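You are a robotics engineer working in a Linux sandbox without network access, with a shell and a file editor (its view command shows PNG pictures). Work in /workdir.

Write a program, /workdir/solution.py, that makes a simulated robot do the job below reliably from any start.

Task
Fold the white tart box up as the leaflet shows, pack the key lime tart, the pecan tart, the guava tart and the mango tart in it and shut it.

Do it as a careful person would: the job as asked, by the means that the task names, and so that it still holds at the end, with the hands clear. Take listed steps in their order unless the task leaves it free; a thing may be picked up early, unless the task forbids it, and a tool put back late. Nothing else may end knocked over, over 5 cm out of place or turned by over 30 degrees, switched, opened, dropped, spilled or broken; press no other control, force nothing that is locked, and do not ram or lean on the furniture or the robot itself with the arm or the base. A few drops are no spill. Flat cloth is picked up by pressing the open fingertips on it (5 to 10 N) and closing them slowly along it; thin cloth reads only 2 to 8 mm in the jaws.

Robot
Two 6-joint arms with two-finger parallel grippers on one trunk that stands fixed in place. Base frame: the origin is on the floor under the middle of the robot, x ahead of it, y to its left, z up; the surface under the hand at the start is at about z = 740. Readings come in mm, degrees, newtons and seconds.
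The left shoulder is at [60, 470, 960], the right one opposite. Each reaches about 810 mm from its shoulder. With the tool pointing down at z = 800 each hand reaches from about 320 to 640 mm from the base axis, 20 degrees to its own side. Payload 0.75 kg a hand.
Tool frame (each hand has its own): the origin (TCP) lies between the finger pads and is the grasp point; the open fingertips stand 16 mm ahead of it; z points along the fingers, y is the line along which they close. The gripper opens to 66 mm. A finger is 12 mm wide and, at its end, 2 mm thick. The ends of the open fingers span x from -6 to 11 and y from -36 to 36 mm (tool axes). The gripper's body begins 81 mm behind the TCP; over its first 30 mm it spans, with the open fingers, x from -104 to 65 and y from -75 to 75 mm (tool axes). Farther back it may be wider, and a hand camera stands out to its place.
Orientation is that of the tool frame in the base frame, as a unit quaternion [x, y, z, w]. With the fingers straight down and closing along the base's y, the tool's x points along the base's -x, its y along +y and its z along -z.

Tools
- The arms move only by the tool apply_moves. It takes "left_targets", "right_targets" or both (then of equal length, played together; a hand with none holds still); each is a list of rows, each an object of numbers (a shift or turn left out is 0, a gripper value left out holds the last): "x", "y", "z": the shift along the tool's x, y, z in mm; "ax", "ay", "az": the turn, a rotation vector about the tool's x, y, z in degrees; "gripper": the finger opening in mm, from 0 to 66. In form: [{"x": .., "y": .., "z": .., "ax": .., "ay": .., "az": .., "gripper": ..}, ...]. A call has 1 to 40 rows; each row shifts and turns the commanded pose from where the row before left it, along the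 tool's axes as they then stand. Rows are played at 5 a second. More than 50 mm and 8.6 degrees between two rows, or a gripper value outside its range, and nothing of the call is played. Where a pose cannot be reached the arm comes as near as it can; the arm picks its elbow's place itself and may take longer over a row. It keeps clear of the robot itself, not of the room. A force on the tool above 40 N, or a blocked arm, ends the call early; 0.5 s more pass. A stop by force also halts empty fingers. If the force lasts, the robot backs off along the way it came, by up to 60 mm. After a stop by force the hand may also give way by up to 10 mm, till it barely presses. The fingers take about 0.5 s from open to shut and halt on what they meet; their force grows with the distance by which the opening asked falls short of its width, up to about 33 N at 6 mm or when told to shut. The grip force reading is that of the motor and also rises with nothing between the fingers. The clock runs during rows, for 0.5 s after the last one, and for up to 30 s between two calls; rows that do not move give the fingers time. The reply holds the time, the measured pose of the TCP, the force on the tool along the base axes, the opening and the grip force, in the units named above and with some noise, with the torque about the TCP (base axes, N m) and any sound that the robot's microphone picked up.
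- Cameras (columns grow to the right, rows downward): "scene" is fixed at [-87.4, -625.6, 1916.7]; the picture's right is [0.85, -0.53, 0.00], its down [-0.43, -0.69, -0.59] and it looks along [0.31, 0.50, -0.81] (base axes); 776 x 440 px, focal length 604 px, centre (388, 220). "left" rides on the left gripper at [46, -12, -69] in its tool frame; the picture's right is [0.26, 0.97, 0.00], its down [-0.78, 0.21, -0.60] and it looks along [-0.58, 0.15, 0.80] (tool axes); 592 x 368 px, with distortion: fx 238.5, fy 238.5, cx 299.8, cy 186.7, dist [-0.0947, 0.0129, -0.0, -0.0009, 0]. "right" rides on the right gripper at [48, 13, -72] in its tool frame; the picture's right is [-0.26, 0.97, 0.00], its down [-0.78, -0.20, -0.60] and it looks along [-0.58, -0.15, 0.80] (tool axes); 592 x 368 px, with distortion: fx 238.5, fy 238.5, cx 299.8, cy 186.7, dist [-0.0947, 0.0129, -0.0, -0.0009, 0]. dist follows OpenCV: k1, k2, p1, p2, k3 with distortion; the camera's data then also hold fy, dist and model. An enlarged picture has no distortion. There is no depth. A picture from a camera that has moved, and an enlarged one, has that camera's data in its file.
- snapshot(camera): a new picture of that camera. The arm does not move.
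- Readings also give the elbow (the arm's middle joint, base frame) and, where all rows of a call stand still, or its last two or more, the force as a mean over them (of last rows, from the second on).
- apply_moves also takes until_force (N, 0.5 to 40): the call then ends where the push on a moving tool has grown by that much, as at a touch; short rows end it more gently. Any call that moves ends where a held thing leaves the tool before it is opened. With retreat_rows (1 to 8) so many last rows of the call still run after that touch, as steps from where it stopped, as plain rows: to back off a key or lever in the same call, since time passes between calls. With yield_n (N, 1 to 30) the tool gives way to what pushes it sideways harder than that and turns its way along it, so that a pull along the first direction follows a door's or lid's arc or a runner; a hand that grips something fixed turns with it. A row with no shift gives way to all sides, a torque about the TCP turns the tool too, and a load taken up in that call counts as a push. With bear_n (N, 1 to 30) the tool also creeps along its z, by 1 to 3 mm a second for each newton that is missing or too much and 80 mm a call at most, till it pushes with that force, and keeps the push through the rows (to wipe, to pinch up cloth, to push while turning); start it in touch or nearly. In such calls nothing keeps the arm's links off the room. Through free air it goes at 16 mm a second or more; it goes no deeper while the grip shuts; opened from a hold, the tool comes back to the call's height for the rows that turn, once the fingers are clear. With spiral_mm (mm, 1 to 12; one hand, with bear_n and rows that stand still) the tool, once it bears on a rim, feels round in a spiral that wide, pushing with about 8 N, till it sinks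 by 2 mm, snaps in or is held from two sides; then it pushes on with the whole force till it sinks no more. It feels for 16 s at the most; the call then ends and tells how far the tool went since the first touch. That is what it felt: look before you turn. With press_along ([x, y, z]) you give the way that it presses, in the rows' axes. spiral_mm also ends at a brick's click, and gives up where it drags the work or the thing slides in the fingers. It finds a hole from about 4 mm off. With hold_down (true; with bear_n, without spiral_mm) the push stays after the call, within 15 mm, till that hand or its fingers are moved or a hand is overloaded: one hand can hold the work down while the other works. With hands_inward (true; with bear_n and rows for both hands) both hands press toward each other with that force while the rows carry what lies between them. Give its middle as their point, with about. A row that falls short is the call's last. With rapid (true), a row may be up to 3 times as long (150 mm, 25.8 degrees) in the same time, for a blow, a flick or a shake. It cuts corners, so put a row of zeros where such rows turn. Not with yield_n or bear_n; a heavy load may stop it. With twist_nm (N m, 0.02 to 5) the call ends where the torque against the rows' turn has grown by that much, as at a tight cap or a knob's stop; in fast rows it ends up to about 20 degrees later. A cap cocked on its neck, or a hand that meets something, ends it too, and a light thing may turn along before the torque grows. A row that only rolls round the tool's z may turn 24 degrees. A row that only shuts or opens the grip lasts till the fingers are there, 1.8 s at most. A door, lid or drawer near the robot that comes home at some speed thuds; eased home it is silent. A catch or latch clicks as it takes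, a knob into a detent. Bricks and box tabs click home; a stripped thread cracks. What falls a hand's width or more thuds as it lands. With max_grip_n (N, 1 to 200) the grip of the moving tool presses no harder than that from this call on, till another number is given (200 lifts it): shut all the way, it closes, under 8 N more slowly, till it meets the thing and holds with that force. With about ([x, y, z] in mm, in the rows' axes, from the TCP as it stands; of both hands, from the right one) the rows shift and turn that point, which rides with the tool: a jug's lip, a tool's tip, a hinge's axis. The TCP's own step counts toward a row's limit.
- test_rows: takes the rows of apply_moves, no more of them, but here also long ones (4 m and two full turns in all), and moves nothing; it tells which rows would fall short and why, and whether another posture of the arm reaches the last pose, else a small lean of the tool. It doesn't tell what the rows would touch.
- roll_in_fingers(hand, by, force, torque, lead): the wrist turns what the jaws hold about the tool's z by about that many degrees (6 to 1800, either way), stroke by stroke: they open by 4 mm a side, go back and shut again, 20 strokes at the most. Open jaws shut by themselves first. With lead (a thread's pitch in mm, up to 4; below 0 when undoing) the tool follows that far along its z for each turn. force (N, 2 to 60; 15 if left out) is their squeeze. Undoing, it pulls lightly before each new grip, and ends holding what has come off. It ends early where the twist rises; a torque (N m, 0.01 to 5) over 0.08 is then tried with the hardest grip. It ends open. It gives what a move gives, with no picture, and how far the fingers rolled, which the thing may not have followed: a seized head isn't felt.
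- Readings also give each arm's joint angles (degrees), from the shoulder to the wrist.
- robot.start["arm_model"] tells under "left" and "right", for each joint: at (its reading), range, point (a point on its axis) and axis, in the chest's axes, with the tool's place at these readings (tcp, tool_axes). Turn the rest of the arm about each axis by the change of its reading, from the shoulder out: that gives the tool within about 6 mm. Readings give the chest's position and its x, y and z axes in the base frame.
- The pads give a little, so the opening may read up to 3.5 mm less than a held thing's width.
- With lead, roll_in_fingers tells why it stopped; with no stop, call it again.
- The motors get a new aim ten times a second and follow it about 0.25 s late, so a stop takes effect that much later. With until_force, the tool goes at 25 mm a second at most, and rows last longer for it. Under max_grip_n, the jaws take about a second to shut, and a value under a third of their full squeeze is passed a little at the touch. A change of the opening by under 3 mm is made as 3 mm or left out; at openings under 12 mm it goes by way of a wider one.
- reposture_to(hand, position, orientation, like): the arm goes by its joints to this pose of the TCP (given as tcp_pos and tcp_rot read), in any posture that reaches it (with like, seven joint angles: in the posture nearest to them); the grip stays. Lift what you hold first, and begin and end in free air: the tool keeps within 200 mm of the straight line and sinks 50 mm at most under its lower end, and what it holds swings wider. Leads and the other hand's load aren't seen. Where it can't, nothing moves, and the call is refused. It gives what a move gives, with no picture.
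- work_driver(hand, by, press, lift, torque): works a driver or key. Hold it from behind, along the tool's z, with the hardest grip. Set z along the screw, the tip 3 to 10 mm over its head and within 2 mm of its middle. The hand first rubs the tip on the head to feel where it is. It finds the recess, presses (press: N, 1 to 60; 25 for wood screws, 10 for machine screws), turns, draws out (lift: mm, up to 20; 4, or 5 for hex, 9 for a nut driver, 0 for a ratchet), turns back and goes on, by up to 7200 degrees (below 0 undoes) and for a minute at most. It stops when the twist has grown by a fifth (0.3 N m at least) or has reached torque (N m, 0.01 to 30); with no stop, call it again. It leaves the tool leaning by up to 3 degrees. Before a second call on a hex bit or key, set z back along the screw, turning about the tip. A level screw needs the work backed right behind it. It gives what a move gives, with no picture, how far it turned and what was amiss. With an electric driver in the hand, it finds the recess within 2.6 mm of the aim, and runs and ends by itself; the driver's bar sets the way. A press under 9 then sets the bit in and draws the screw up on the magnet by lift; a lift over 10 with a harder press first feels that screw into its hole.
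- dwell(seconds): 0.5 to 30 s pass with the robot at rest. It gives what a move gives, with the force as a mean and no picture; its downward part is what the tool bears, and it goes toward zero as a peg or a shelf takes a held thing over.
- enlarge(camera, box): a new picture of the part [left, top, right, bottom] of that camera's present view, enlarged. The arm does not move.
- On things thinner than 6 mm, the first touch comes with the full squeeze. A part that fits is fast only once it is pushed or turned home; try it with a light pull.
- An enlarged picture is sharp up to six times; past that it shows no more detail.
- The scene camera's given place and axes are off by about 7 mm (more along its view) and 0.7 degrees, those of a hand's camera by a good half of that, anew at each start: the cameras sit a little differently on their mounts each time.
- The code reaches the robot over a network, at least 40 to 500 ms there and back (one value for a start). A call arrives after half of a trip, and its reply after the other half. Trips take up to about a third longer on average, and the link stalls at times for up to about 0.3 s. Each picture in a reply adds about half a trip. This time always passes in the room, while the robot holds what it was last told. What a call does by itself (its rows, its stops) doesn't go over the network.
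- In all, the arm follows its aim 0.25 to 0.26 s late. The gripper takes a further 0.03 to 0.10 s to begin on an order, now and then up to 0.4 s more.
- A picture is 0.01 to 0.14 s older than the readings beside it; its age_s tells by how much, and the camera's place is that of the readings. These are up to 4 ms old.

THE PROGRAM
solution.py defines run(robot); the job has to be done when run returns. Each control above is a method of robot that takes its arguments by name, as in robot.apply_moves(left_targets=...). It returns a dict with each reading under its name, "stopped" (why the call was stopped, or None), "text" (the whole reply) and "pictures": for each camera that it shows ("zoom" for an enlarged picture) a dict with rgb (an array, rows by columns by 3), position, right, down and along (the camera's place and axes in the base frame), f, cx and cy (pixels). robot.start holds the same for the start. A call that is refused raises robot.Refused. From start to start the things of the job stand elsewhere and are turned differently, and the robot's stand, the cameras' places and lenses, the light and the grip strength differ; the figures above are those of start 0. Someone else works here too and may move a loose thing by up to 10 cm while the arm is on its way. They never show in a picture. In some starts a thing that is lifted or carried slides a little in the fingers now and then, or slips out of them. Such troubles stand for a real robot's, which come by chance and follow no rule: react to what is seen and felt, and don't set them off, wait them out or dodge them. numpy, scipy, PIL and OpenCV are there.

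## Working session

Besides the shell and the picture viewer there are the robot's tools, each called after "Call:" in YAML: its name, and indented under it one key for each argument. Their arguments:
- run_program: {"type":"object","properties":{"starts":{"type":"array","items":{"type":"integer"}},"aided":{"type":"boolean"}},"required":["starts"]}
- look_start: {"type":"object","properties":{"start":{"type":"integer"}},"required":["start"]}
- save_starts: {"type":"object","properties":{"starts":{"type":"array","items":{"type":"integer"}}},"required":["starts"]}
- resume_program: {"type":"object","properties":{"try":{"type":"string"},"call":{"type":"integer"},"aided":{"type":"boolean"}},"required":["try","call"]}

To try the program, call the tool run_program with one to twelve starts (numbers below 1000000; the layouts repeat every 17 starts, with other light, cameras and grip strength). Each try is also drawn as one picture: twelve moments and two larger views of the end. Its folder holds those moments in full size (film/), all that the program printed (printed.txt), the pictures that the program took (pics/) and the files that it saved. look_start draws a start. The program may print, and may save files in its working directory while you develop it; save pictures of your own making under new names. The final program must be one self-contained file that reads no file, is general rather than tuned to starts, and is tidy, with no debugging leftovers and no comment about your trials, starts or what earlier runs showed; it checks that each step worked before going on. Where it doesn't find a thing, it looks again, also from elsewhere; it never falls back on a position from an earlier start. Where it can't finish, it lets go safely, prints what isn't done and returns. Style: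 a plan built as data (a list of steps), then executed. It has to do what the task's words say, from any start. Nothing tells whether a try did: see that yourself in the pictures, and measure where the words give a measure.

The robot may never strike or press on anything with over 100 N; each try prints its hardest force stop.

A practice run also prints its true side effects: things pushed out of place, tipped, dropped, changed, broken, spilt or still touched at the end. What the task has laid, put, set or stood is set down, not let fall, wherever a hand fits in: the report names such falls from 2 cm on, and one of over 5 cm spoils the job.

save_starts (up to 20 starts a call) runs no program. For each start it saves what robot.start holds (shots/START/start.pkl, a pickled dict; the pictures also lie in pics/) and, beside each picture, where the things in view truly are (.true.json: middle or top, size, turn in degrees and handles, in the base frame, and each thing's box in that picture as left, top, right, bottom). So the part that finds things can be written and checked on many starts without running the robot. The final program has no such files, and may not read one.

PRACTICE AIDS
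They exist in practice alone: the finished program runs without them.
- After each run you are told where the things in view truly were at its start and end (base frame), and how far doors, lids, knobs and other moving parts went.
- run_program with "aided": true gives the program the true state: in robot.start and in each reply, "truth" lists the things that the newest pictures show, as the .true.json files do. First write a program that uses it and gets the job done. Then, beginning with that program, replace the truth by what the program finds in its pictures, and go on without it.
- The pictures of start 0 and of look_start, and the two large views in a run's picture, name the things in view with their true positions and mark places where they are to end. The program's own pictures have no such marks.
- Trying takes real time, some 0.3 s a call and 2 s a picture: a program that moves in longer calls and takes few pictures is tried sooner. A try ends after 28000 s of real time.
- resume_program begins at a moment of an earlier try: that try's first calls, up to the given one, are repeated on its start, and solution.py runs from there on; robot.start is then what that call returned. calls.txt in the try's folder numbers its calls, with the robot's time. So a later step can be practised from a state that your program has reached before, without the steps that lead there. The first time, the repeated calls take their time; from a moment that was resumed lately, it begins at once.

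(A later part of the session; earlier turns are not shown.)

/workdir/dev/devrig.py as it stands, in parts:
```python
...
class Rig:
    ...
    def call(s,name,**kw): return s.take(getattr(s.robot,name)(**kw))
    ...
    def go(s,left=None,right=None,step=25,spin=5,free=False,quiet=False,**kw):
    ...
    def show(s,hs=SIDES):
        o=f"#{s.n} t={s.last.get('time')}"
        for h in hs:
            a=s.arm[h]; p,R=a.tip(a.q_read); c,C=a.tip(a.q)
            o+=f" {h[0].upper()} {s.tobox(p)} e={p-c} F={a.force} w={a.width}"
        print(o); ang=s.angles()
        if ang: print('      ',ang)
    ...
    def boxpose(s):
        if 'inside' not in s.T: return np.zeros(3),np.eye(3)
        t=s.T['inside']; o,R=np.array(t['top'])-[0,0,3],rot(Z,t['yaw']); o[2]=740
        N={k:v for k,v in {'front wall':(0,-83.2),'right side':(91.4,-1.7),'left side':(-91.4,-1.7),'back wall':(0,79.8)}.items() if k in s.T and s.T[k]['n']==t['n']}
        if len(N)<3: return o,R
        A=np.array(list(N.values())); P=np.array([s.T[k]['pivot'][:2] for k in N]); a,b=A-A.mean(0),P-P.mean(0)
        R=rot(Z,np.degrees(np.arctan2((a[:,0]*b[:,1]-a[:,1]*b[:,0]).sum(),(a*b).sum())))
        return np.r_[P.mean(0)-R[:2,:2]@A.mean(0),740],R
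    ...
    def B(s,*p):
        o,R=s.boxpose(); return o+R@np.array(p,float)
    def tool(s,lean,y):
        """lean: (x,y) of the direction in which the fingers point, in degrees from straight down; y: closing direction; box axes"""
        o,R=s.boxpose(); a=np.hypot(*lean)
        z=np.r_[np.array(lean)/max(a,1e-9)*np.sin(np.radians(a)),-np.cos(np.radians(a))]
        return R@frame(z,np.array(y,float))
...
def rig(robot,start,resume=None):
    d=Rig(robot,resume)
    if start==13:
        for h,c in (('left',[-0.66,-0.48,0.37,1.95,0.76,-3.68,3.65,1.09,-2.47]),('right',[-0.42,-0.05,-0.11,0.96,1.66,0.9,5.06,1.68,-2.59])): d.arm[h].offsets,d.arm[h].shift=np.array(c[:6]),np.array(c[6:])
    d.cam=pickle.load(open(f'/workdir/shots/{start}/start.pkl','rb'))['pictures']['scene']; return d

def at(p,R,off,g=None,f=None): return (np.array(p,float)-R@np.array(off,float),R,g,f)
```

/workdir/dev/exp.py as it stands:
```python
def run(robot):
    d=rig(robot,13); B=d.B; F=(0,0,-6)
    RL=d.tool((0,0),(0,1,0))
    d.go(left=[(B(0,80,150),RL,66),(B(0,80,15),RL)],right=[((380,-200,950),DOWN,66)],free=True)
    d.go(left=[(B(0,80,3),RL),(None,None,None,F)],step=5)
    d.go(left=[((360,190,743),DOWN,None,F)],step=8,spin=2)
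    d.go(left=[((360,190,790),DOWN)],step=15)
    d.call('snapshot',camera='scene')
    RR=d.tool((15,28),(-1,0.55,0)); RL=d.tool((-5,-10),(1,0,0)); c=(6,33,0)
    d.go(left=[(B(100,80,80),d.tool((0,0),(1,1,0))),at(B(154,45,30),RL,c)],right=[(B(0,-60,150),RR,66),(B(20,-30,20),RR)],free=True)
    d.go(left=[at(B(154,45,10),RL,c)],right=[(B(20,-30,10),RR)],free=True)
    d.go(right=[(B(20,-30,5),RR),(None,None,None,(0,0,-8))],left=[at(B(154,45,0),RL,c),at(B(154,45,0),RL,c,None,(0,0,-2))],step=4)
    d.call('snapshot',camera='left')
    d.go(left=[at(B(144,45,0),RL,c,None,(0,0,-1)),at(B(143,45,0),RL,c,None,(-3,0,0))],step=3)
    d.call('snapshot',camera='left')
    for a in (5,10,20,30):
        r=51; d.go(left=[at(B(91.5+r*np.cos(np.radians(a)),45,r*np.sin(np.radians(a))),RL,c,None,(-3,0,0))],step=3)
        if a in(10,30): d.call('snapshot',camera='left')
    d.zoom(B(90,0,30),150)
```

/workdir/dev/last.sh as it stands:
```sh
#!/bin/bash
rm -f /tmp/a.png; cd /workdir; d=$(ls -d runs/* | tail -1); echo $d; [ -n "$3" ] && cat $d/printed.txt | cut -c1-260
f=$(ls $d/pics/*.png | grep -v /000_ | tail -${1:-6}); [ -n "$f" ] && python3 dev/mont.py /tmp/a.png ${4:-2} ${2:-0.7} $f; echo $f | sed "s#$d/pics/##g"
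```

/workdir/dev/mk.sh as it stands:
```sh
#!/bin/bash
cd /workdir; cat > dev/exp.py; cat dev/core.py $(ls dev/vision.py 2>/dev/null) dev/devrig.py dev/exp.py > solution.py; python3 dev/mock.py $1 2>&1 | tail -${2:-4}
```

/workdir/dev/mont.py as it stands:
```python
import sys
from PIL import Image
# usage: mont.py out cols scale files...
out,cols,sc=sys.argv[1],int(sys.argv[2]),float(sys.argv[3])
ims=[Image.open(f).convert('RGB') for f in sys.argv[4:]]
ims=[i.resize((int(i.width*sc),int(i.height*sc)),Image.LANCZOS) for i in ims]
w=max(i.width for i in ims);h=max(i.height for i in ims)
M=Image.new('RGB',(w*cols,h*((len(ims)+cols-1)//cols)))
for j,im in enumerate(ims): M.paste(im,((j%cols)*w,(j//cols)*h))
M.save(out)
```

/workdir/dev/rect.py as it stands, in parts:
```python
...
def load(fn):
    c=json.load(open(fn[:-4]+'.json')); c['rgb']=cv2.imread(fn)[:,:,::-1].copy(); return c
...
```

View /workdir/start0/pics/000_scene.png

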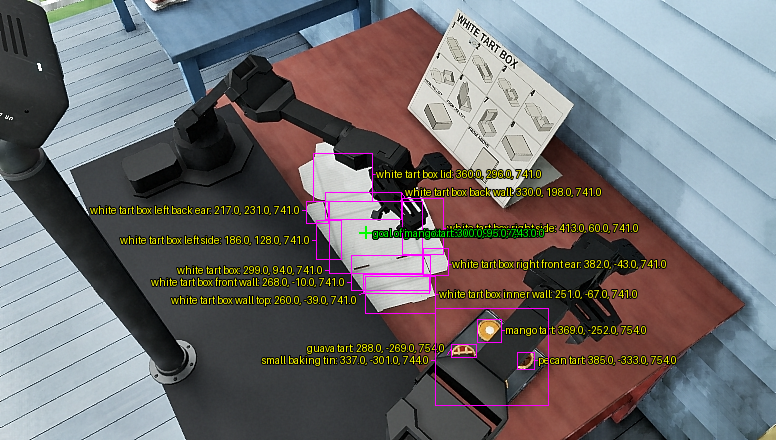

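```bash
cd /workdir; cat runs/011_start13/printed.txt | cut -c1-250; ls runs/011_start13 runs/011_start13/pics; cat runs/011_start13/calls.txt | cut -c1-150; python3 - <<'E'
import json
for t in json.load(open('shots/13/pics/000_scene.true.json'))['things']: print(t)
E
```

```text
#1 t=3.9 L [-1.1 80.2 16.7] e=[-1.3  0.6  1.7] F=[-0.2 -0.5  1.6] w=65.9 R [   5.5 -275.2  210.6] e=[0.2 0.3 0.6] F=[-4.9 -5.1 -1.1] w=65.9
       box [410.0, 72.0, 741.0] -7.0 tilt 0 
#2 t=5.6 L [-3.4 82.1  2.9] e=[-2.1  1.5 -0.1] F=[-7.4  6.6 16.3] w=65.7
       box [411.0, 71.0, 741.0] -7.0 tilt 0 
#3 t=8.3 L [-23.4  92.1   2.5] e=[ 3.6 -2.7 -0.5] F=[ 7.9 -6.3  1. ] w=65.8
       box [378.0, 92.0, 742.0] -5.0 tilt 0 
#4 t=9.9 L [-27.8  92.7  47.9] e=[-0.9 -1.4 -2.1] F=[-0.7  1.7 -4.1] w=65.9
       box [378.0, 92.0, 742.0] -5.0 tilt 0 
#6 t=15.7 L [120.5  39.6  32.6] e=[-0.6  0.1 -1.2] F=[-11.7   7.5   0.9] w=65.9 R [ 21.1 -30.8  18.4] e=[ 1.  -0.9 -1.6] F=[-4.7 -8.1  1.5] w=65.9
       box [378.0, 92.0, 742.0] -5.0 tilt 0 
#7 t=16.8 L [120.7  39.1  14.9] e=[-0.4 -0.4  1.1] F=[ 1.6 -1.5  2.3] w=65.9 R [ 21.6 -29.2  10.3] e=[1.7 0.7 0.3] F=[-4.1 -5.8  2.5] w=65.9
       box [378.0, 92.0, 742.0] -5.0 tilt 0 
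#8 t=18.5 L [120.5  39.9   5. ] e=[-0.6  0.4  1.1] F=[-8.8  5.9  9.4] w=65.4 R [ 21.6 -29.1   6. ] e=[1.7 0.8 1. ] F=[-0.7 -1.9 12.2] w=65.9
       box [378.0, 92.0, 741.0] -5.0 tilt 0 
#10 t=21.1 L [112.1  38.    4.7] e=[ 1.8 -1.8  0.8] F=[15.2 -7.5 -4. ] w=65.9
       box [378.0, 92.0, 741.0] -5.0 tilt 0 
#12 t=23.0 L [111.5  38.2   8.1] e=[ 1.1 -1.  -0.2] F=[17.2 -7.8 -5.7] w=65.9
       box [377.0, 92.0, 741.0] -5.0 tilt 0 rs=3
#13 t=24.2 L [111.5  38.3  11.2] e=[ 1.5 -1.2 -1.6] F=[16.2 -7.7 -4.8] w=65.9
       box [376.0, 92.0, 741.0] -5.0 tilt 0 rs=7
#15 t=26.5 L [104.1  34.6  17.9] e=[-3.8 -4.3 -3.4] F=[10.6 -8.3 -4.2] w=65.9
       box [375.0, 93.0, 741.0] -4.0 tilt 0 
#16 t=28.2 L [99.4 36.4 26.2] e=[-3.6 -3.8 -3.2] F=[11.  -7.  -3.7] w=65.9
       box [375.0, 93.0, 741.0] -4.0 tilt 0 
runs/011_start13:
calls.txt
film
film.png
pics
printed.txt
solution.py
states.pkl

runs/011_start13/pics:
000_left.json
000_left.png
000_right.json
000_right.png
000_scene.json
000_scene.png
006_scene.json
006_scene.png
011_left.json
011_left.png
014_left.json
014_left.png
017_left.json
017_left.png
021_left.json
021_left.png
022_zoom.json
022_zoom.png
1 3.9 s apply_moves
2 5.6 s apply_moves
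3 8.3 s apply_moves
4 9.9 s apply_moves
5 10.4 s snapshot
6 15.7 s apply_moves
7 16.8 s apply_moves
8 18.5 s apply_moves
9 19.0 s snapshot
10 21.1 s apply_moves
11 21.5 s snapshot
12 23.0 s apply_moves
13 24.2 s apply_moves
14 24.6 s snapshot
15 26.5 s apply_moves
16 28.2 s apply_moves
17 28.6 s snapshot
18 29.1 s enlarge
{'name': 'white tart box', 'centre': [410.0, 72.0, 741.0], 'size': [183.0, 163.0, 3.0], 'yaw': -7.0, 'tilt': 0, 'foot_top_z': [740.0, 743.0], 'box': [258, 238, 411, 334]}
{'name': 'key lime tart', 'centre': [544.0, -239.0, 754.0], 'size': [51.0, 50.0, 20.0], 'yaw': 113.0, 'tilt': 0, 'foot_top_z': [744.0, 764.0], 'box': [537, 290, 572, 318]}
{'name': 'white tart box inside', 'top': [410.0, 74.0, 743.0], 'size': [156.0, 126.0], 'yaw': -7.0}
{'name': 'pecan tart', 'centre': [511.0, -164.0, 754.0], 'size': [51.0, 50.0, 20.0], 'yaw': 138.0, 'tilt': 0, 'foot_top_z': [744.0, 764.0], 'box': [482, 283, 516, 311]}
{'name': 'guava tart', 'centre': [469.0, -272.0, 754.0], 'size': [51.0, 50.0, 20.0], 'yaw': 163.0, 'tilt': 0, 'foot_top_z': [744.0, 764.0], 'box': [536, 325, 575, 357]}
{'name': 'mango tart', 'centre': [436.0, -196.0, 754.0], 'size': [51.0, 50.0, 20.0], 'yaw': -172.0, 'tilt': 0, 'foot_top_z': [744.0, 764.0], 'box': [477, 317, 514, 348]}
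{'name': 'small baking tin', 'centre': [490.0, -218.0, 744.0], 'size': [170.0, 170.0, 8.0], 'yaw': 113.0, 'tilt': 0, 'foot_top_z': [740.0, 748.0], 'box': [461, 280, 589, 375]}
{'name': 'white tart box left side', 'centre': [292.0, 87.0, 741.0], 'moves': 'turns', 'axis': [0.13, 0.99, 0.0], 'pivot': [319.0, 84.0, 741.0], 'now': 0.0, 'shut_open': [90.0, 0.0], 'box': [231, 286, 327, 352]}
{'name': 'white tart box left front ear', 'centre': [279.0, -20.0, 741.0], 'handles': [[287.0, -44.0, 741.0]], 'moves': 'turns', 'axis': [-0.99, 0.13, 0.0], 'pivot': [282.0, 9.0, 741.0], 'now': -0.0, 'shut_open': [90.0, 0.0], 'box': [300, 333, 354, 369]}
{'name': 'white tart box left back ear', 'centre': [306.0, 194.0, 741.0], 'handles': [[319.0, 215.0, 741.0]], 'moves': 'turns', 'axis': [0.99, -0.13, 0.0], 'pivot': [302.0, 165.0, 741.0], 'now': 0.0, 'shut_open': [90.0, 0.0], 'box': [216, 271, 258, 301]}
{'name': 'white tart box inner wall', 'centre': [389.0, -94.0, 741.0], 'handles': [[386.0, -112.0, 741.0]], 'moves': 'turns', 'axis': [-0.99, 0.13, 0.0], 'pivot': [392.0, -68.0, 741.0], 'now': -0.0, 'shut_open': [90.0, 0.0], 'box': [359, 293, 465, 371]}
{'name': 'white tart box front wall', 'centre': [396.0, -35.0, 741.0], 'moves': 'turns', 'axis': [-0.99, 0.13, 0.0], 'pivot': [399.0, -9.0, 741.0], 'now': -0.0, 'shut_open': [90.0, 0.0], 'box': [328, 276, 439, 352]}
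{'name': 'white tart box wall top', 'centre': [392.0, -65.0, 741.0], 'moves': 'turns', 'axis': [-0.99, 0.13, 0.0], 'pivot': [393.0, -61.0, 741.0], 'now': -0.0, 'shut_open': [90.0, 0.0], 'box': [356, 291, 439, 353]}
{'name': 'white tart box back wall', 'centre': [423.0, 180.0, 741.0], 'moves': 'turns', 'axis': [0.99, -0.13, 0.0], 'pivot': [420.0, 153.0, 741.0], 'now': -0.0, 'shut_open': [90.0, 0.0], 'box': [238, 227, 342, 285]}
{'name': 'white tart box left lid wing', 'centre': [330.0, 299.0, 741.0], 'handles': [[315.0, 313.0, 741.0]], 'moves': 'turns', 'axis': [0.13, 0.99, 0.0], 'pivot': [350.0, 293.0, 741.0], 'now': 0.0, 'shut_open': [90.0, 0.0], 'box': [175, 237, 238, 272]}
{'name': 'white tart box right front ear', 'centre': [513.0, -49.0, 741.0], 'handles': [[506.0, -71.0, 741.0]], 'moves': 'turns', 'axis': [-0.99, 0.13, 0.0], 'pivot': [518.0, -20.0, 741.0], 'now': -0.0, 'shut_open': [90.0, 0.0], 'box': [412, 262, 455, 291]}
```

```bash
cd /workdir; dev/last.sh 5 1.0 "" 2; ls pics | head -30
```

```text
runs/011_start13
011_left.png 014_left.png 017_left.png 021_left.png 022_zoom.png
```

View /tmp/a.png

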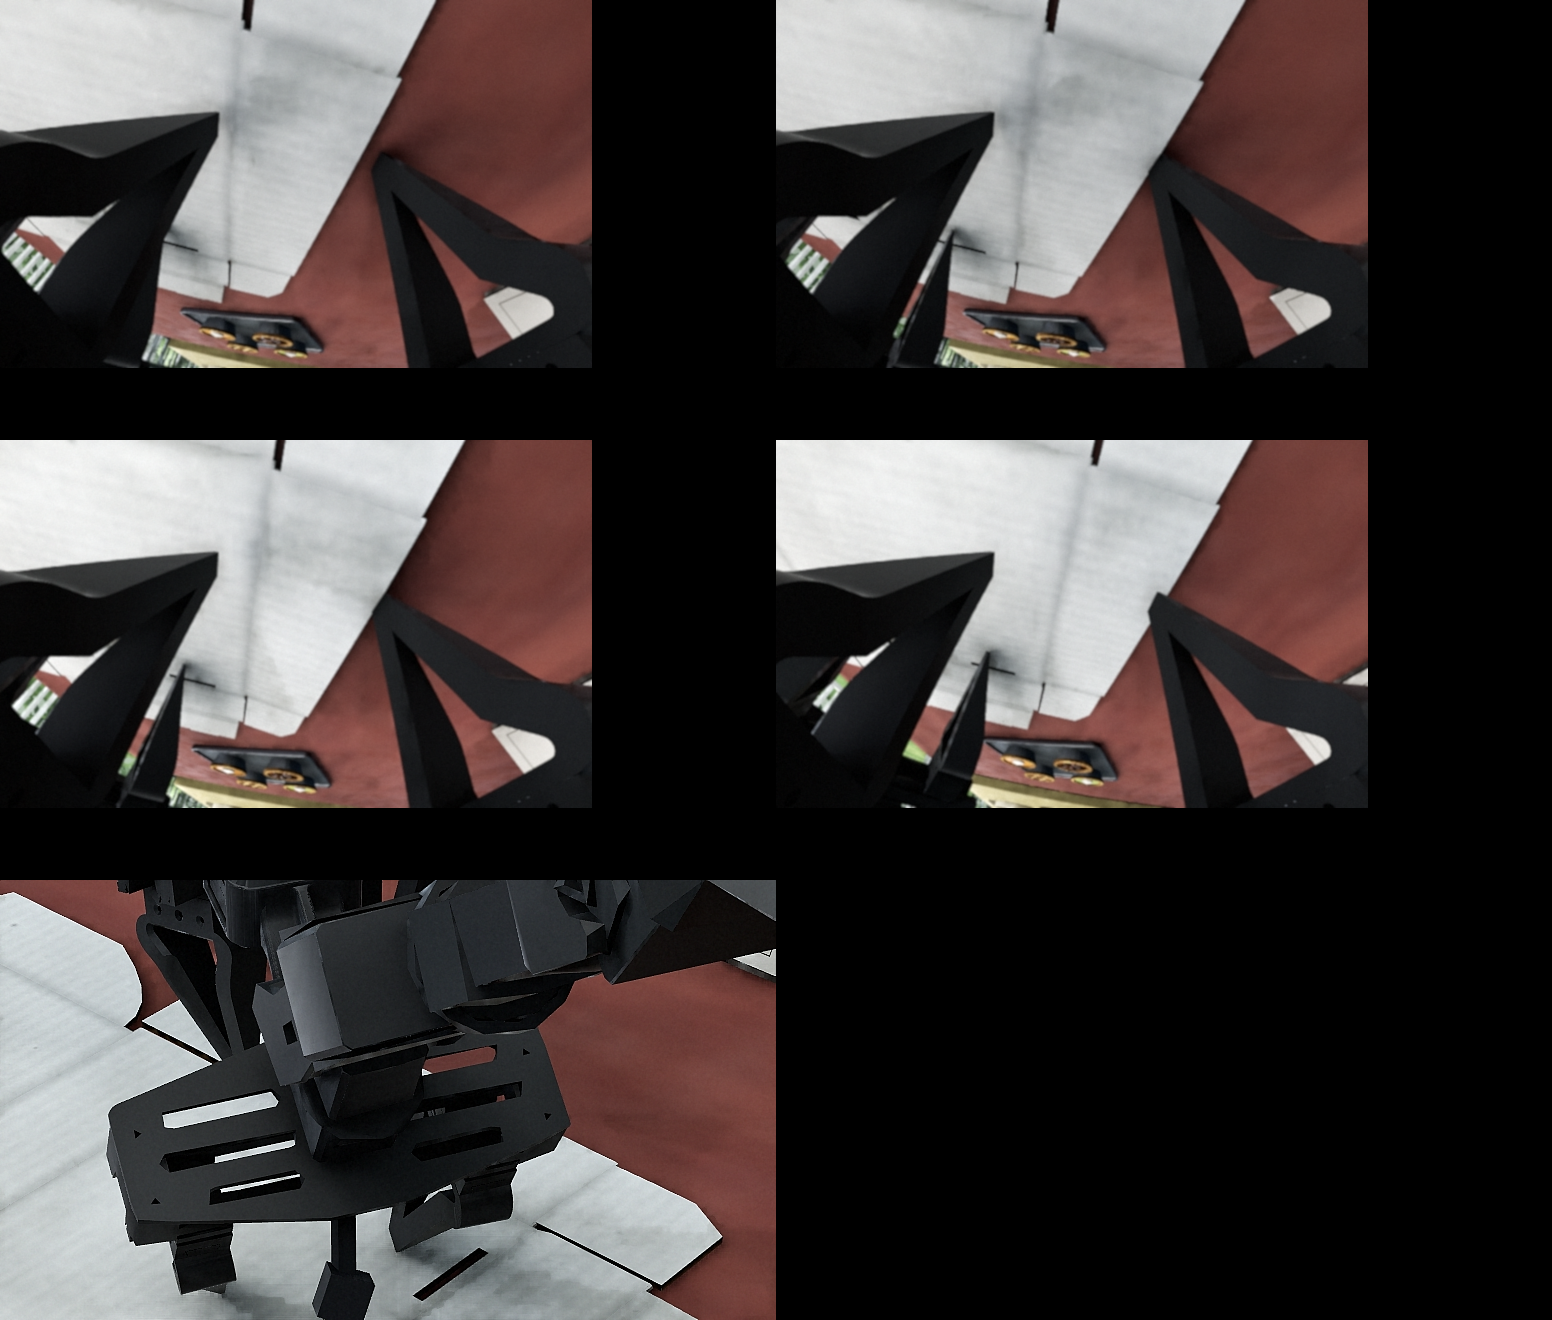

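```bash
cd /workdir; dev/mk.sh <<'E'
def run(robot):
    d=rig(robot,13,('011',5)); B=d.B
    def pose(a,w,x=84.,z=3.,F=None,g=None):
        R=d.tool((a,0),(1,0,0)); return at(B(x,10,z),R,(0,-w/2,0),g,F)
    d.go(left=[(B(100,60,80),d.tool((0,0),(1,1,0))),pose(-3,62,z=25,g=62)],free=True)
    d.go(left=[pose(-3,62,z=10)],free=True,step=8)
    d.go(left=[pose(-3,62,z=3),pose(-3,62,z=3,F=(0,0,-4))],step=3)
    d.call('snapshot',camera='left')
    d.go(left=[pose(-3,62,F=(0,0,-5),g=0)]*4,max_grip_n=5)
    for a in (0,3,6,12,20,30):
        w=d.arm['left'].width
        d.go(left=[pose(a,w,F=(0,0,-8))],spin=1.5)
        if a in (3,12,30): d.call('snapshot',camera='left')
    d.go(left=[pose(30,d.arm['left'].width,F=(0,0,-8),g=66)]*3)
    d.call('snapshot',camera='left')
    d.call('dwell',seconds=3); d.show()
E
```

```text
mock ok 20 s
```

Call:
resume_program:
  try: "011_start13"
  call: 5
  aided: true

```text
start 13: the program ran to its end; ended at 42 s after 17 calls; force stops 0; side effects: tart box is still touched; tart box right side is still touched; picture: runs/012_start13/film.png
truly, at the start (base frame, mm): white tart box middle [410.0, 72.0, 741.0], turned -7.0 degrees; key lime tart middle [544.0, -239.0, 754.0], turned 113.0 degrees; white tart box inside top [410.0, 74.0, 743.0], turned -7.0 degrees; pecan tart middle [511.0, -164.0, 754.0], turned 138.0 degrees; guava tart middle [469.0, -272.0, 754.0], turned 163.0 degrees; mango tart middle [436.0, -196.0, 754.0], turned -172.0 degrees; small baking tin middle [490.0, -218.0, 744.0], turned 113.0 degrees; white tart box left side middle [292.0, 87.0, 741.0], turned to 0.0 degrees (shut 90.0, open 0.0); white tart box left front ear middle [279.0, -20.0, 741.0], turned to -0.0 degrees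 (shut 90.0, open 0.0); white tart box left back ear middle [306.0, 194.0, 741.0], turned to 0.0 degrees (shut 90.0, open 0.0); white tart box inner wall middle [389.0, -94.0, 741.0], turned to -0.0 degrees (shut 90.0, open 0.0); white tart box front wall middle [396.0, -35.0, 741.0], turned to -0.0 degrees (shut 90.0, open 0.0); white tart box wall top middle [392.0, -65.0, 741.0], turned to -0.0 degrees (shut 90.0, open 0.0); white tart box back wall middle [423.0, 180.0, 741.0], turned to -0.0 degrees (shut 90.0, open 0.0); white tart box left lid wing middle [330.0, 299.0, 741.0], turned to 0.0 degrees (shut 90.0, open 0.0); white tart box right front ear middle [513.0, -49.0, 741.0], turned to -0.0 degrees (shut 90.0, open 0.0)
truly, at the end (base frame, mm): white tart box middle [321.0, 112.0, 741.0], turned -9.0 degrees; key lime tart middle [544.0, -239.0, 754.0], turned 113.0 degrees; white tart box inside top [321.0, 114.0, 743.0], turned -9.0 degrees; pecan tart middle [511.0, -164.0, 754.0], turned 138.0 degrees; guava tart middle [469.0, -272.0, 754.0], turned 163.0 degrees; mango tart middle [436.0, -196.0, 754.0], turned -172.0 degrees; white tart box right side middle [437.0, 94.0, 742.0], turned to 0.1 degrees (shut 90.0, open 0.0); white tart box right back ear middle [454.0, 200.0, 742.0], turned to 0.1 degrees (shut 90.0, open 0.0); white tart box right front ear middle [420.0, -12.0, 742.0], turned to 0.0 degrees (shut 90.0, open 0.0); white tart box back wall middle [338.0, 219.0, 742.0], turned to 0.0 degrees (shut 90.0, open 0.0); white tart box front wall middle [304.0, 6.0, 742.0], turned to 0.1 degrees (shut 90.0, open 0.0); white tart box wall top middle [299.0, -24.0, 742.0], turned to -0.0 degrees (shut 90.0, open 0.0); white tart box right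 lid wing middle [460.0, 308.0, 742.0], turned to 0.0 degrees (shut 90.0, open 0.0); white tart box inner wall middle [294.0, -53.0, 742.0], turned to 0.0 degrees (shut 90.0, open 0.0); white tart box lid middle [354.0, 321.0, 742.0], turned to -0.0 degrees (shut 90.0, open 0.0); small baking tin middle [490.0, -218.0, 744.0], turned 113.0 degrees
truly, parts that move: white tart box left side turns from 90 (shut) to 0 (open) degrees: 0 at the start, 0 to 0 on the way, 0 at the end; white tart box left front ear turns from 90 (shut) to 0 (open) degrees: -0 at the start, -0 to -0 on the way, -0 at the end; white tart box left back ear turns from 90 (shut) to 0 (open) degrees: 0 at the start, 0 to 0 on the way, 0 at the end; white tart box inner wall turns from 90 (shut) to 0 (open) degrees: -0 at the start, -0 to -0 on the way, 0 at the end; white tart box front wall turns from 90 (shut) to 0 (open) degrees: -0 at the start, -0 to 0.1 on the way, 0.1 at the end; white tart box wall top turns from 90 (shut) to 0 (open) degrees: -0 at the start, -0 to -0 on the way, -0 at the end; white tart box back wall turns from 90 (shut) to 0 (open) degrees: -0 at the start, -0 to -0 on the way, 0 at the end; white tart box left lid wing turns from 90 (shut) to 0 (open) degrees: 0 at the start, 0 to 0 on the way, 0 at the end
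#6 t=15.7 L [113.2   9.9  21.8] e=[-1.8  0.1 -1.6] F=[-11.7  10.7   2.4] w=62.0
       box [378.0, 92.0, 742.0] -5.0 tilt 0 
#7 t=17.0 L [114.1   8.6   8.2] e=[-1.  -1.3 -0.2] F=[-0.1 -0.2  2.6] w=62.0
       box [378.0, 92.0, 742.0] -5.0 tilt 0 
#8 t=18.7 L [115.    8.5   1.8] e=[-0.1 -1.5  0.5] F=[ 7.4 -6.7 14.8] w=61.3
       box [378.0, 92.0, 742.0] -5.0 tilt 0 
#10 t=21.4 L [117.3   8.    1.8] e=[ 1.7 -1.6  0.5] F=[ 2.5 -1.8 11.8] w=56.1
       box [377.0, 92.0, 741.0] -5.0 tilt 0 
#11 t=23.5 L [119.    9.    3.5] e=[ 3.  -0.2  0.5] F=[13.4 -9.6  5.1] w=52.1
       box [374.0, 93.0, 741.0] -5.0 tilt 0 rs=3
#12 t=25.8 L [110.9   9.3   4.4] e=[-0.4  0.1  0.1] F=[ 1.6 -1.8  0. ] w=28.8
       box [372.0, 95.0, 742.0] -5.0 tilt 0 
#14 t=27.8 L [102.2   9.    3.1] e=[ 3.   0.5 -1.4] F=[11.2 -8.9  2.2] w=0.0
       box [372.0, 97.0, 741.0] -5.0 tilt 0 
#15 t=29.8 L [99.8  8.9  3.4] e=[3.9 1.2 0.4] F=[ 9.9 -8.3  2.3] w=0.0
       box [360.0, 102.0, 741.0] -6.0 tilt 0 
#17 t=32.5 L [96.7  9.2  3.3] e=[3.8 0.6 0.3] F=[ 8.2 -7.5  3.9] w=0.0
       box [351.0, 106.0, 741.0] -7.0 tilt 0 
#18 t=34.8 L [93.3 10.   3. ] e=[3.5 0.7 0. ] F=[ 7.3 -7.6  2.1] w=0.0
       box [346.0, 109.0, 741.0] -8.0 tilt 0 
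#20 t=36.9 L [121.1  10.5  20.3] e=[12.7 -3.8 17.3] F=[ 9.7 -7.5 11.3] w=64.0
       box [322.0, 112.0, 741.0] -9.0 tilt 0 
#22 t=41.4 L [121.1  10.7  20.2] e=[11.7 -3.6 17.2] F=[ 9.  -6.1 11.6] w=63.8 R [ 108.9 -298.6  210.2] e=[1.7 2.3 0.2] F=[-0.9 -0.7  0.2] w=65.9
       box [321.0, 112.0, 741.0] -9.0 tilt 0
```

```bash
cd /workdir; dev/last.sh 5 1.0 "" 2; cat runs/012_start13/calls.txt | head -12
```

```text
runs/012_start13
011_left.png 016_left.png 020_left.png 024_left.png 026_left.png
1 3.9 s apply_moves
2 5.6 s apply_moves
3 8.3 s apply_moves
4 9.9 s apply_moves
5 10.4 s snapshot
6 15.7 s apply_moves
7 17.0 s apply_moves
8 18.7 s apply_moves
9 19.1 s snapshot
10 21.4 s apply_moves
11 23.5 s apply_moves
12 25.8 s apply_moves
```

View /tmp/a.png

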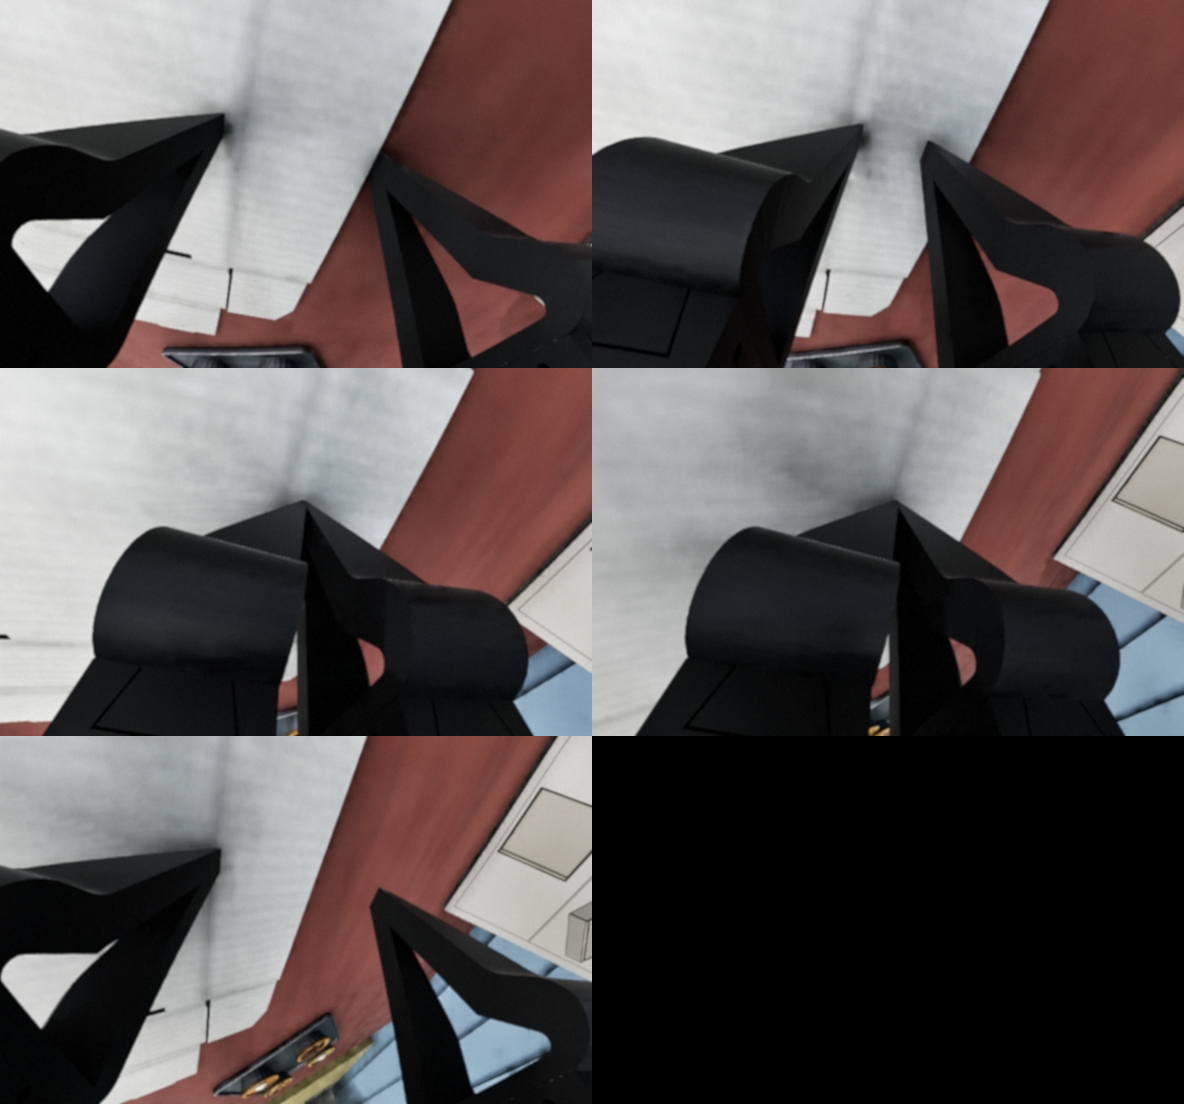

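```bash
cd /workdir; dev/mk.sh <<'E'
def run(robot):
    d=rig(robot,13,('011',7)); o,Rb=d.boxpose(); B=lambda *p:o+Rb@np.array(p,float)
    RR=d.tool((15,28),(-1,0.55,0)); RL=d.tool((-5,-10),(1,0,0)); c=(6,33,0)
    d.go(right=[(B(20,-30,5),RR),(None,None,None,(0,0,-10)),(None,None,None,(0,0,-18))],left=[at(B(154,45,0),RL,c),at(B(154,45,0),RL,c,None,(0,0,-2))],step=4)
    d.go(left=[at(B(144,45,0),RL,c,None,(0,0,-1)),at(B(143,45,0),RL,c,None,(-7,0,0))],step=3)
    for a in (3,6,9,12,15,20,25,30,40):
        r=51; t=np.radians(a); d.go(left=[at(B(91.5+r*np.cos(t),45,r*np.sin(t)),RL,c,None,(-7*np.cos(t),0,-7*np.sin(t)))],step=3)
        print('     ',d.last['left_moment'],d.last['right_force'])
    d.call('snapshot',camera='left')
    d.go(left=[at(B(170,45,30),RL,c)],step=5)
    d.call('dwell',seconds=3); d.show()
E
```

```text
mock ok 16 s
```

Call:
resume_program:
  try: "011_start13"
  call: 7
  aided: true

```text
start 13: the program ran to its end; ended at 38 s after 14 calls; force stops 0; side effects: tart box is still touched; picture: runs/013_start13/film.png
truly, at the start (base frame, mm): white tart box middle [410.0, 72.0, 741.0], turned -7.0 degrees; key lime tart middle [544.0, -239.0, 754.0], turned 113.0 degrees; white tart box inside top [410.0, 74.0, 743.0], turned -7.0 degrees; pecan tart middle [511.0, -164.0, 754.0], turned 138.0 degrees; guava tart middle [469.0, -272.0, 754.0], turned 163.0 degrees; mango tart middle [436.0, -196.0, 754.0], turned -172.0 degrees; small baking tin middle [490.0, -218.0, 744.0], turned 113.0 degrees; white tart box left side middle [292.0, 87.0, 741.0], turned to 0.0 degrees (shut 90.0, open 0.0); white tart box left front ear middle [279.0, -20.0, 741.0], turned to -0.0 degrees (shut 90.0, open 0.0);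 white tart box left back ear middle [306.0, 194.0, 741.0], turned to 0.0 degrees (shut 90.0, open 0.0); white tart box inner wall middle [389.0, -94.0, 741.0], turned to -0.0 degrees (shut 90.0, open 0.0); white tart box front wall middle [396.0, -35.0, 741.0], turned to -0.0 degrees (shut 90.0, open 0.0); white tart box wall top middle [392.0, -65.0, 741.0], turned to -0.0 degrees (shut 90.0, open 0.0); white tart box back wall middle [423.0, 180.0, 741.0], turned to -0.0 degrees (shut 90.0, open 0.0); white tart box left lid wing middle [330.0, 299.0, 741.0], turned to 0.0 degrees (shut 90.0, open 0.0); white tart box right front ear middle [513.0, -49.0, 741.0], turned to -0.0 degrees (shut 90.0, open 0.0)
truly, at the end (base frame, mm): white tart box middle [376.0, 93.0, 741.0], turned -4.0 degrees; key lime tart middle [544.0, -239.0, 754.0], turned 113.0 degrees; white tart box inside top [376.0, 95.0, 743.0], turned -4.0 degrees; pecan tart middle [511.0, -164.0, 754.0], turned 138.0 degrees; guava tart middle [469.0, -272.0, 754.0], turned 163.0 degrees; mango tart middle [436.0, -196.0, 754.0], turned -172.0 degrees; white tart box right side middle [494.0, 84.0, 742.0], turned to 0.1 degrees (shut 90.0, open 0.0); white tart box front wall middle [367.0, -15.0, 742.0], turned to 0.1 degrees (shut 90.0, open 0.0); white tart box right back ear middle [502.0, 191.0, 742.0], turned to 0.0 degrees (shut 90.0, open 0.0); white tart box wall top middle [365.0, -45.0, 742.0], turned to 0.0 degrees (shut 90.0, open 0.0); white tart box right front ear middle [485.0, -23.0, 742.0], turned to 0.0 degrees (shut 90.0, open 0.0); white tart box inner wall middle [363.0, -74.0, 742.0], turned to 0.0 degrees (shut 90.0, open 0.0); white tart box left side middle [258.0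, 102.0, 742.0], turned to 0.0 degrees (shut 90.0, open 0.0); white tart box back wall middle [384.0, 201.0, 741.0], turned to 0.0 degrees (shut 90.0, open 0.0); white tart box left front ear middle [250.0, -5.0, 742.0], turned to 0.0 degrees (shut 90.0, open 0.0); white tart box right lid wing middle [500.0, 299.0, 742.0], turned to 0.0 degrees (shut 90.0, open 0.0)
truly, parts that move: white tart box left side turns from 90 (shut) to 0 (open) degrees: 0 at the start, 0 to 0 on the way, 0 at the end; white tart box left front ear turns from 90 (shut) to 0 (open) degrees: -0 at the start, -0 to -0 on the way, 0 at the end; white tart box left back ear turns from 90 (shut) to 0 (open) degrees: 0 at the start, 0 to 0 on the way, 0 at the end; white tart box inner wall turns from 90 (shut) to 0 (open) degrees: -0 at the start, -0 to -0 on the way, 0 at the end; white tart box front wall turns from 90 (shut) to 0 (open) degrees: -0 at the start, -0 to 0.1 on the way, 0.1 at the end; white tart box wall top turns from 90 (shut) to 0 (open) degrees: -0 at the start, -0 to -0 on the way, 0 at the end; white tart box back wall turns from 90 (shut) to 0 (open) degrees: -0 at the start, -0 to -0 on the way, 0 at the end; white tart box left lid wing turns from 90 (shut) to 0 (open) degrees: 0 at the start, 0 to 0 on the way, 0 at the end
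#8 t=18.5 L [120.9  39.8   4.8] e=[-0.2  0.3  0.9] F=[-8.9  6.6  9.4] w=65.7 R [ 21.2 -28.9   5.5] e=[1.3 1.  0.5] F=[-1.5  0.4 23.9] w=65.9
       box [378.0, 92.0, 741.0] -5.0 tilt 0 
#9 t=20.5 L [111.7  37.6   5.7] e=[ 1.3 -1.5  1.8] F=[21.3 -8.4 -3.5] w=65.9
       box [378.0, 92.0, 741.0] -5.0 tilt 0 rs=1
#10 t=21.6 L [111.7  38.    7.1] e=[ 1.7 -1.2  0.5] F=[16.4 -3.6 -2.9] w=65.9
       box [377.0, 92.0, 741.0] -5.0 tilt 0 rs=2
      [-0.22, -0.39, 0.08] [-2.9, -2.4, 30.1]
#11 t=22.7 L [111.6  37.9   8.7] e=[ 1.5 -1.  -0.5] F=[17.4 -4.7 -4.6] w=65.9
       box [377.0, 92.0, 741.0] -5.0 tilt 0 rs=4
      [-0.21, -0.42, 0.07] [-3.5, -2.4, 27.9]
#12 t=23.8 L [111.5  38.   10. ] e=[ 1.8 -0.9 -1.9] F=[18.6 -5.9 -4.8] w=65.9
       box [377.0, 92.0, 741.0] -5.0 tilt 0 rs=5
      [-0.2, -0.37, 0.07] [-3.3, -3.1, 29.0]
#13 t=24.9 L [111.5  37.8  12.4] e=[ 1.9 -0.9 -2.1] F=[21.  -7.2 -4.3] w=65.9
       box [377.0, 92.0, 741.0] -5.0 tilt 0 rs=8
      [-0.17, -0.35, 0.06] [-2.6, -4.6, 28.7]
#14 t=25.9 L [111.1  38.   13.7] e=[ 2.1 -0.6 -3.3] F=[21.5 -7.7 -4.7] w=65.9
       box [377.0, 92.0, 741.0] -5.0 tilt 0 rs=10
      [-0.2, -0.35, 0.03] [-2.7, -4.1, 28.4]
#15 t=27.2 L [109.8  38.1  17.4] e=[ 1.9  0.1 -4. ] F=[20.9 -7.3 -5.7] w=65.9
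       box [377.0, 93.0, 741.0] -5.0 tilt 0 rs=14
      [-0.18, -0.3, 0.04] [-2.2, -2.0, 28.1]
#16 t=28.5 L [97.6 30.2 17.7] e=[-10.7  -6.1  -7.7] F=[ 9.2 -6.  -2.5] w=65.9
       box [376.0, 93.0, 741.0] -4.0 tilt 0 
      [-0.04, -0.16, 0.02] [-1.2, 0.5, 25.0]
#17 t=29.8 L [94.2 32.3 17.6] e=[-12.   -3.9 -11.8] F=[11.  -7.2 -4.3] w=65.9
       box [376.0, 93.0, 741.0] -4.0 tilt 0 
      [-0.01, -0.09, -0.02] [-1.8, 0.0, 27.0]
#18 t=31.3 L [89.5 32.8 24.2] e=[-11.5  -3.6 -12.4] F=[10.4 -7.1 -3.2] w=65.9
       box [376.0, 93.0, 741.0] -4.0 tilt 0 
      [0.07, 0.19, -0.02] [-1.4, -1.3, 27.2]
#20 t=34.3 L [139.3  36.   32.3] e=[-0.8 -0.2 -1.5] F=[-13.1   8.    1.6] w=65.9
       box [376.0, 93.0, 741.0] -4.0 tilt 0 
#21 t=38.2 L [140.1  36.1  32.3] e=[ 0.2 -0.2 -1.5] F=[-9.   5.9  1.2] w=65.9 R [ 21.3 -29.1   5.6] e=[-0.2  2.1  0.6] F=[-1.8 -0.5 27. ] w=65.9
       box [376.0, 93.0, 741.0] -4.0 tilt 0
```

```bash
cd /workdir; dev/mk.sh <<'E'
def run(robot):
    d=rig(robot,13,('011',5)); o,Rb=d.boxpose(); B=lambda *p:o+Rb@np.array(p,float)
    RL=d.tool((10,-20),(1,0.5,0)); RR=d.tool((8,5),(0,1,0)); c=(-6,-33,0)
    d.go(left=[(B(50,60,80),d.tool((0,0),(1,1,0))),(B(70,30,20),RL)],right=[at(B(113,-149,100),RR,c),at(B(113,-149,25),RR,c)],free=True)
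    d.go(left=[(B(70,30,10),RL)],right=[at(B(113,-149,10),RR,c)],free=True)
    d.go(left=[(B(70,30,4),RL),(None,None,None,(0,0,-8)),(None,None,None,(0,0,-15))],right=[at(B(113,-149,0),RR,c),at(B(113,-149,0),RR,c,None,(0,0,-2))],step=4)
    d.call('snapshot',camera='right')
    d.go(right=[at(B(113,-139,0),RR,c,None,(0,0,-1)),at(B(113,-138,0),RR,c,None,(0,5,0))],step=3)
    for a in (5,10,15,20,25,30,40,50):
        r=57.7; t=np.radians(a); d.go(right=[at(B(113,-80-r*np.cos(t),r*np.sin(t)),RR,c,None,(0,5*np.cos(t),-5*np.sin(t)))],step=3)
        print('     ',d.last['right_moment'])
    d.call('snapshot',camera='right')
    d.go(right=[at(B(113,-160,50),RR,c)],step=5)
    d.call('dwell',seconds=3); d.show()
    d.call('snapshot',camera='right')
E
```

```text
mock ok 22 s
```

Call:
resume_program:
  try: "011_start13"
  call: 5
  aided: true

```text
start 13: the program ran to its end; ended at 39 s after 17 calls; force stops 0; side effects: tart box is still touched; tart box right side is still touched; picture: runs/014_start13/film.png
truly, at the start (base frame, mm): white tart box middle [410.0, 72.0, 741.0], turned -7.0 degrees; key lime tart middle [544.0, -239.0, 754.0], turned 113.0 degrees; white tart box inside top [410.0, 74.0, 743.0], turned -7.0 degrees; pecan tart middle [511.0, -164.0, 754.0], turned 138.0 degrees; guava tart middle [469.0, -272.0, 754.0], turned 163.0 degrees; mango tart middle [436.0, -196.0, 754.0], turned -172.0 degrees; small baking tin middle [490.0, -218.0, 744.0], turned 113.0 degrees; white tart box left side middle [292.0, 87.0, 741.0], turned to 0.0 degrees (shut 90.0, open 0.0); white tart box left front ear middle [279.0, -20.0, 741.0], turned to -0.0 degrees (shut 90.0, open 0.0); white tart box left back ear middle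 [306.0, 194.0, 741.0], turned to 0.0 degrees (shut 90.0, open 0.0); white tart box inner wall middle [389.0, -94.0, 741.0], turned to -0.0 degrees (shut 90.0, open 0.0); white tart box front wall middle [396.0, -35.0, 741.0], turned to -0.0 degrees (shut 90.0, open 0.0); white tart box wall top middle [392.0, -65.0, 741.0], turned to -0.0 degrees (shut 90.0, open 0.0); white tart box back wall middle [423.0, 180.0, 741.0], turned to -0.0 degrees (shut 90.0, open 0.0); white tart box left lid wing middle [330.0, 299.0, 741.0], turned to 0.0 degrees (shut 90.0, open 0.0); white tart box right front ear middle [513.0, -49.0, 741.0], turned to -0.0 degrees (shut 90.0, open 0.0)
truly, at the end (base frame, mm): white tart box middle [382.0, 91.0, 741.0], turned -6.0 degrees; key lime tart middle [544.0, -239.0, 754.0], turned 113.0 degrees; white tart box inside top [382.0, 93.0, 743.0], turned -6.0 degrees; pecan tart middle [511.0, -164.0, 754.0], turned 138.0 degrees; guava tart middle [469.0, -272.0, 754.0], turned 163.0 degrees; mango tart middle [436.0, -196.0, 754.0], turned -172.0 degrees; white tart box right side middle [500.0, 79.0, 741.0], turned to 0.0 degrees (shut 90.0, open 0.0); white tart box right front ear middle [489.0, -28.0, 742.0], turned to 1.0 degrees (shut 90.0, open 0.0); white tart box right back ear middle [510.0, 186.0, 742.0], turned to 0.0 degrees (shut 90.0, open 0.0); white tart box back wall middle [393.0, 199.0, 741.0], turned to 0.0 degrees (shut 90.0, open 0.0); white tart box wall top middle [368.0, -46.0, 742.0], turned to 0.0 degrees (shut 90.0, open 0.0); white tart box front wall middle [371.0, -17.0, 742.0], turned to 0.0 degrees (shut 90.0, open 0.0); white tart box inner wall middle [365.0, -76.0, 742.0], turned to 0.0 degrees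 (shut 90.0, open 0.0); white tart box right lid wing middle [511.0, 294.0, 742.0], turned to 0.0 degrees (shut 90.0, open 0.0); small baking tin middle [490.0, -218.0, 744.0], turned 113.0 degrees; white tart box lid middle [403.0, 301.0, 742.0], turned to -0.0 degrees (shut 90.0, open 0.0)
truly, parts that move: white tart box left side turns from 90 (shut) to 0 (open) degrees: 0 at the start, 0 to 0 on the way, 0 at the end; white tart box left front ear turns from 90 (shut) to 0 (open) degrees: -0 at the start, -0 to -0 on the way, -0 at the end; white tart box left back ear turns from 90 (shut) to 0 (open) degrees: 0 at the start, 0 to 0 on the way, 0 at the end; white tart box inner wall turns from 90 (shut) to 0 (open) degrees: -0 at the start, -0 to -0 on the way, 0 at the end; white tart box front wall turns from 90 (shut) to 0 (open) degrees: -0 at the start, -0 to -0 on the way, 0 at the end; white tart box wall top turns from 90 (shut) to 0 (open) degrees: -0 at the start, -0 to -0 on the way, 0 at the end; white tart box back wall turns from 90 (shut) to 0 (open) degrees: -0 at the start, -0 to -0 on the way, 0 at the end; white tart box left lid wing turns from 90 (shut) to 0 (open) degrees: 0 at the start, 0 to 0 on the way, 0 at the end
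#6 t=14.9 L [69.4 29.9 20.3] e=[-0.8 -0.   0.3] F=[ 1.9 -1.8  3.3] w=65.9 R [ 107.4 -116.6   25.5] e=[ 0.8 -0.5 -1.5] F=[1.8 2.7 1.8] w=65.9
       box [378.0, 92.0, 742.0] -5.0 tilt 0 
#7 t=16.0 L [68.  30.3  8.8] e=[-2.1  0.5 -1.2] F=[-1.2  1.3  3. ] w=65.9 R [ 106.8 -116.1   12.3] e=[0.3 0.  0.3] F=[1.8 2.8 2.2] w=65.9
       box [378.0, 92.0, 742.0] -5.0 tilt 0 
#8 t=17.6 L [68.6 30.7  6. ] e=[ 0.1 -0.3  2. ] F=[-15.3  10.3  26.7] w=65.2 R [ 104.4 -114.8    2.4] e=[-1.2  0.3  0.4] F=[-3.4 -2.1  6.5] w=65.8
       box [379.0, 91.0, 741.0] -6.0 tilt 0 
#10 t=20.1 R [ 103.3 -104.9    2.4] e=[-1.6 -0.4  0.4] F=[ -8.7 -18.4   1.8] w=65.9
       box [380.0, 91.0, 741.0] -6.0 tilt 0 
#11 t=21.4 R [ 103.5 -104.2    4.4] e=[-1.1 -0.5 -2.6] F=[ 4.9  0.5 -3.6] w=65.9
       box [380.0, 91.0, 741.0] -6.0 tilt 0 rfe=1
      [-0.21, -0.03, 0.02]
#12 t=22.8 R [ 97.4 -92.9  17.7] e=[-6.1 10.7  5.7] F=[ 8.6 11.4 -3.8] w=65.9
       box [380.0, 91.0, 741.0] -6.0 tilt 0 rfe=1
      [-0.2, 0.05, -0.04]
#13 t=24.1 R [ 96.7 -91.6  23.6] e=[-6.8 10.9  6.7] F=[-3.9 -4.2 -2.6] w=65.9
       box [380.0, 91.0, 741.0] -6.0 tilt 0 rfe=1
      [0.03, -0.13, 0.03]
#14 t=25.3 R [ 96.9 -91.2  27.5] e=[-6.8  9.8  5.8] F=[-3.6 -3.6 -2.8] w=65.9
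       box [380.0, 91.0, 741.0] -6.0 tilt 0 rfe=1
      [0.1, -0.11, 0.01]
#15 t=26.6 R [ 97.1 -88.9  33.9] e=[-6.3 10.2  7.5] F=[ -9.  -10.3   0.9] w=65.9
       box [380.0, 91.0, 741.0] -6.0 tilt 0 rfe=1
      [0.11, -0.06, 0.02]
#16 t=27.9 R [ 94.2 -89.4  29. ] e=[-8.6  7.6 -1.8] F=[-6.1 -8.   2. ] w=65.9
       box [381.0, 91.0, 741.0] -6.0 tilt 0 rfe=1
      [0.08, -0.06, 0.01]
#17 t=29.7 R [ 94.6 -87.1  32.1] e=[-8.6  3.9 -7. ] F=[-10.1 -14.4   1. ] w=65.9
       box [381.0, 91.0, 741.0] -6.0 tilt 0 rfe=1
      [0.33, -0.11, 0.05]
#18 t=31.4 R [ 97.  -87.5  33.5] e=[ -6.1  -3.3 -12.7] F=[-13.5 -23.4  -1. ] w=65.9
       box [381.0, 91.0, 741.0] -6.0 tilt 0 rfe=1
      [1.1, -0.34, 0.28]
#20 t=34.6 R [ 102.9 -126.8   52.1] e=[ 0.2 -0.6  0.1] F=[10.1 11.8 -2.3] w=65.9
       box [382.0, 91.0, 741.0] -6.0 tilt 0 rfe=1
#21 t=38.4 L [69.1 30.3  6. ] e=[ 3.4 -0.8  2. ] F=[-5.8  5.2 26.2] w=65.2 R [ 102.8 -127.    52.7] e=[ 0.  -0.8  0.7] F=[ 8.5  9.7 -2.3] w=65.9
       box [382.0, 91.0, 741.0] -6.0 tilt 0 rfe=1
```

```bash
cd /workdir; dev/last.sh 3 1.0 "" 2; cp /tmp/a.png /tmp/b.png; ls runs/014_start13/film
```

```text
runs/014_start13
011_right.png 023_right.png 028_right.png
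00_0s.png
01_6s.png
02_6s.png
03_10s.png
04_16s.png
05_21s.png
06_21s.png
07_27s.png
08_32s.png
09_38s.png
10_38s.png
11_39s.png
```

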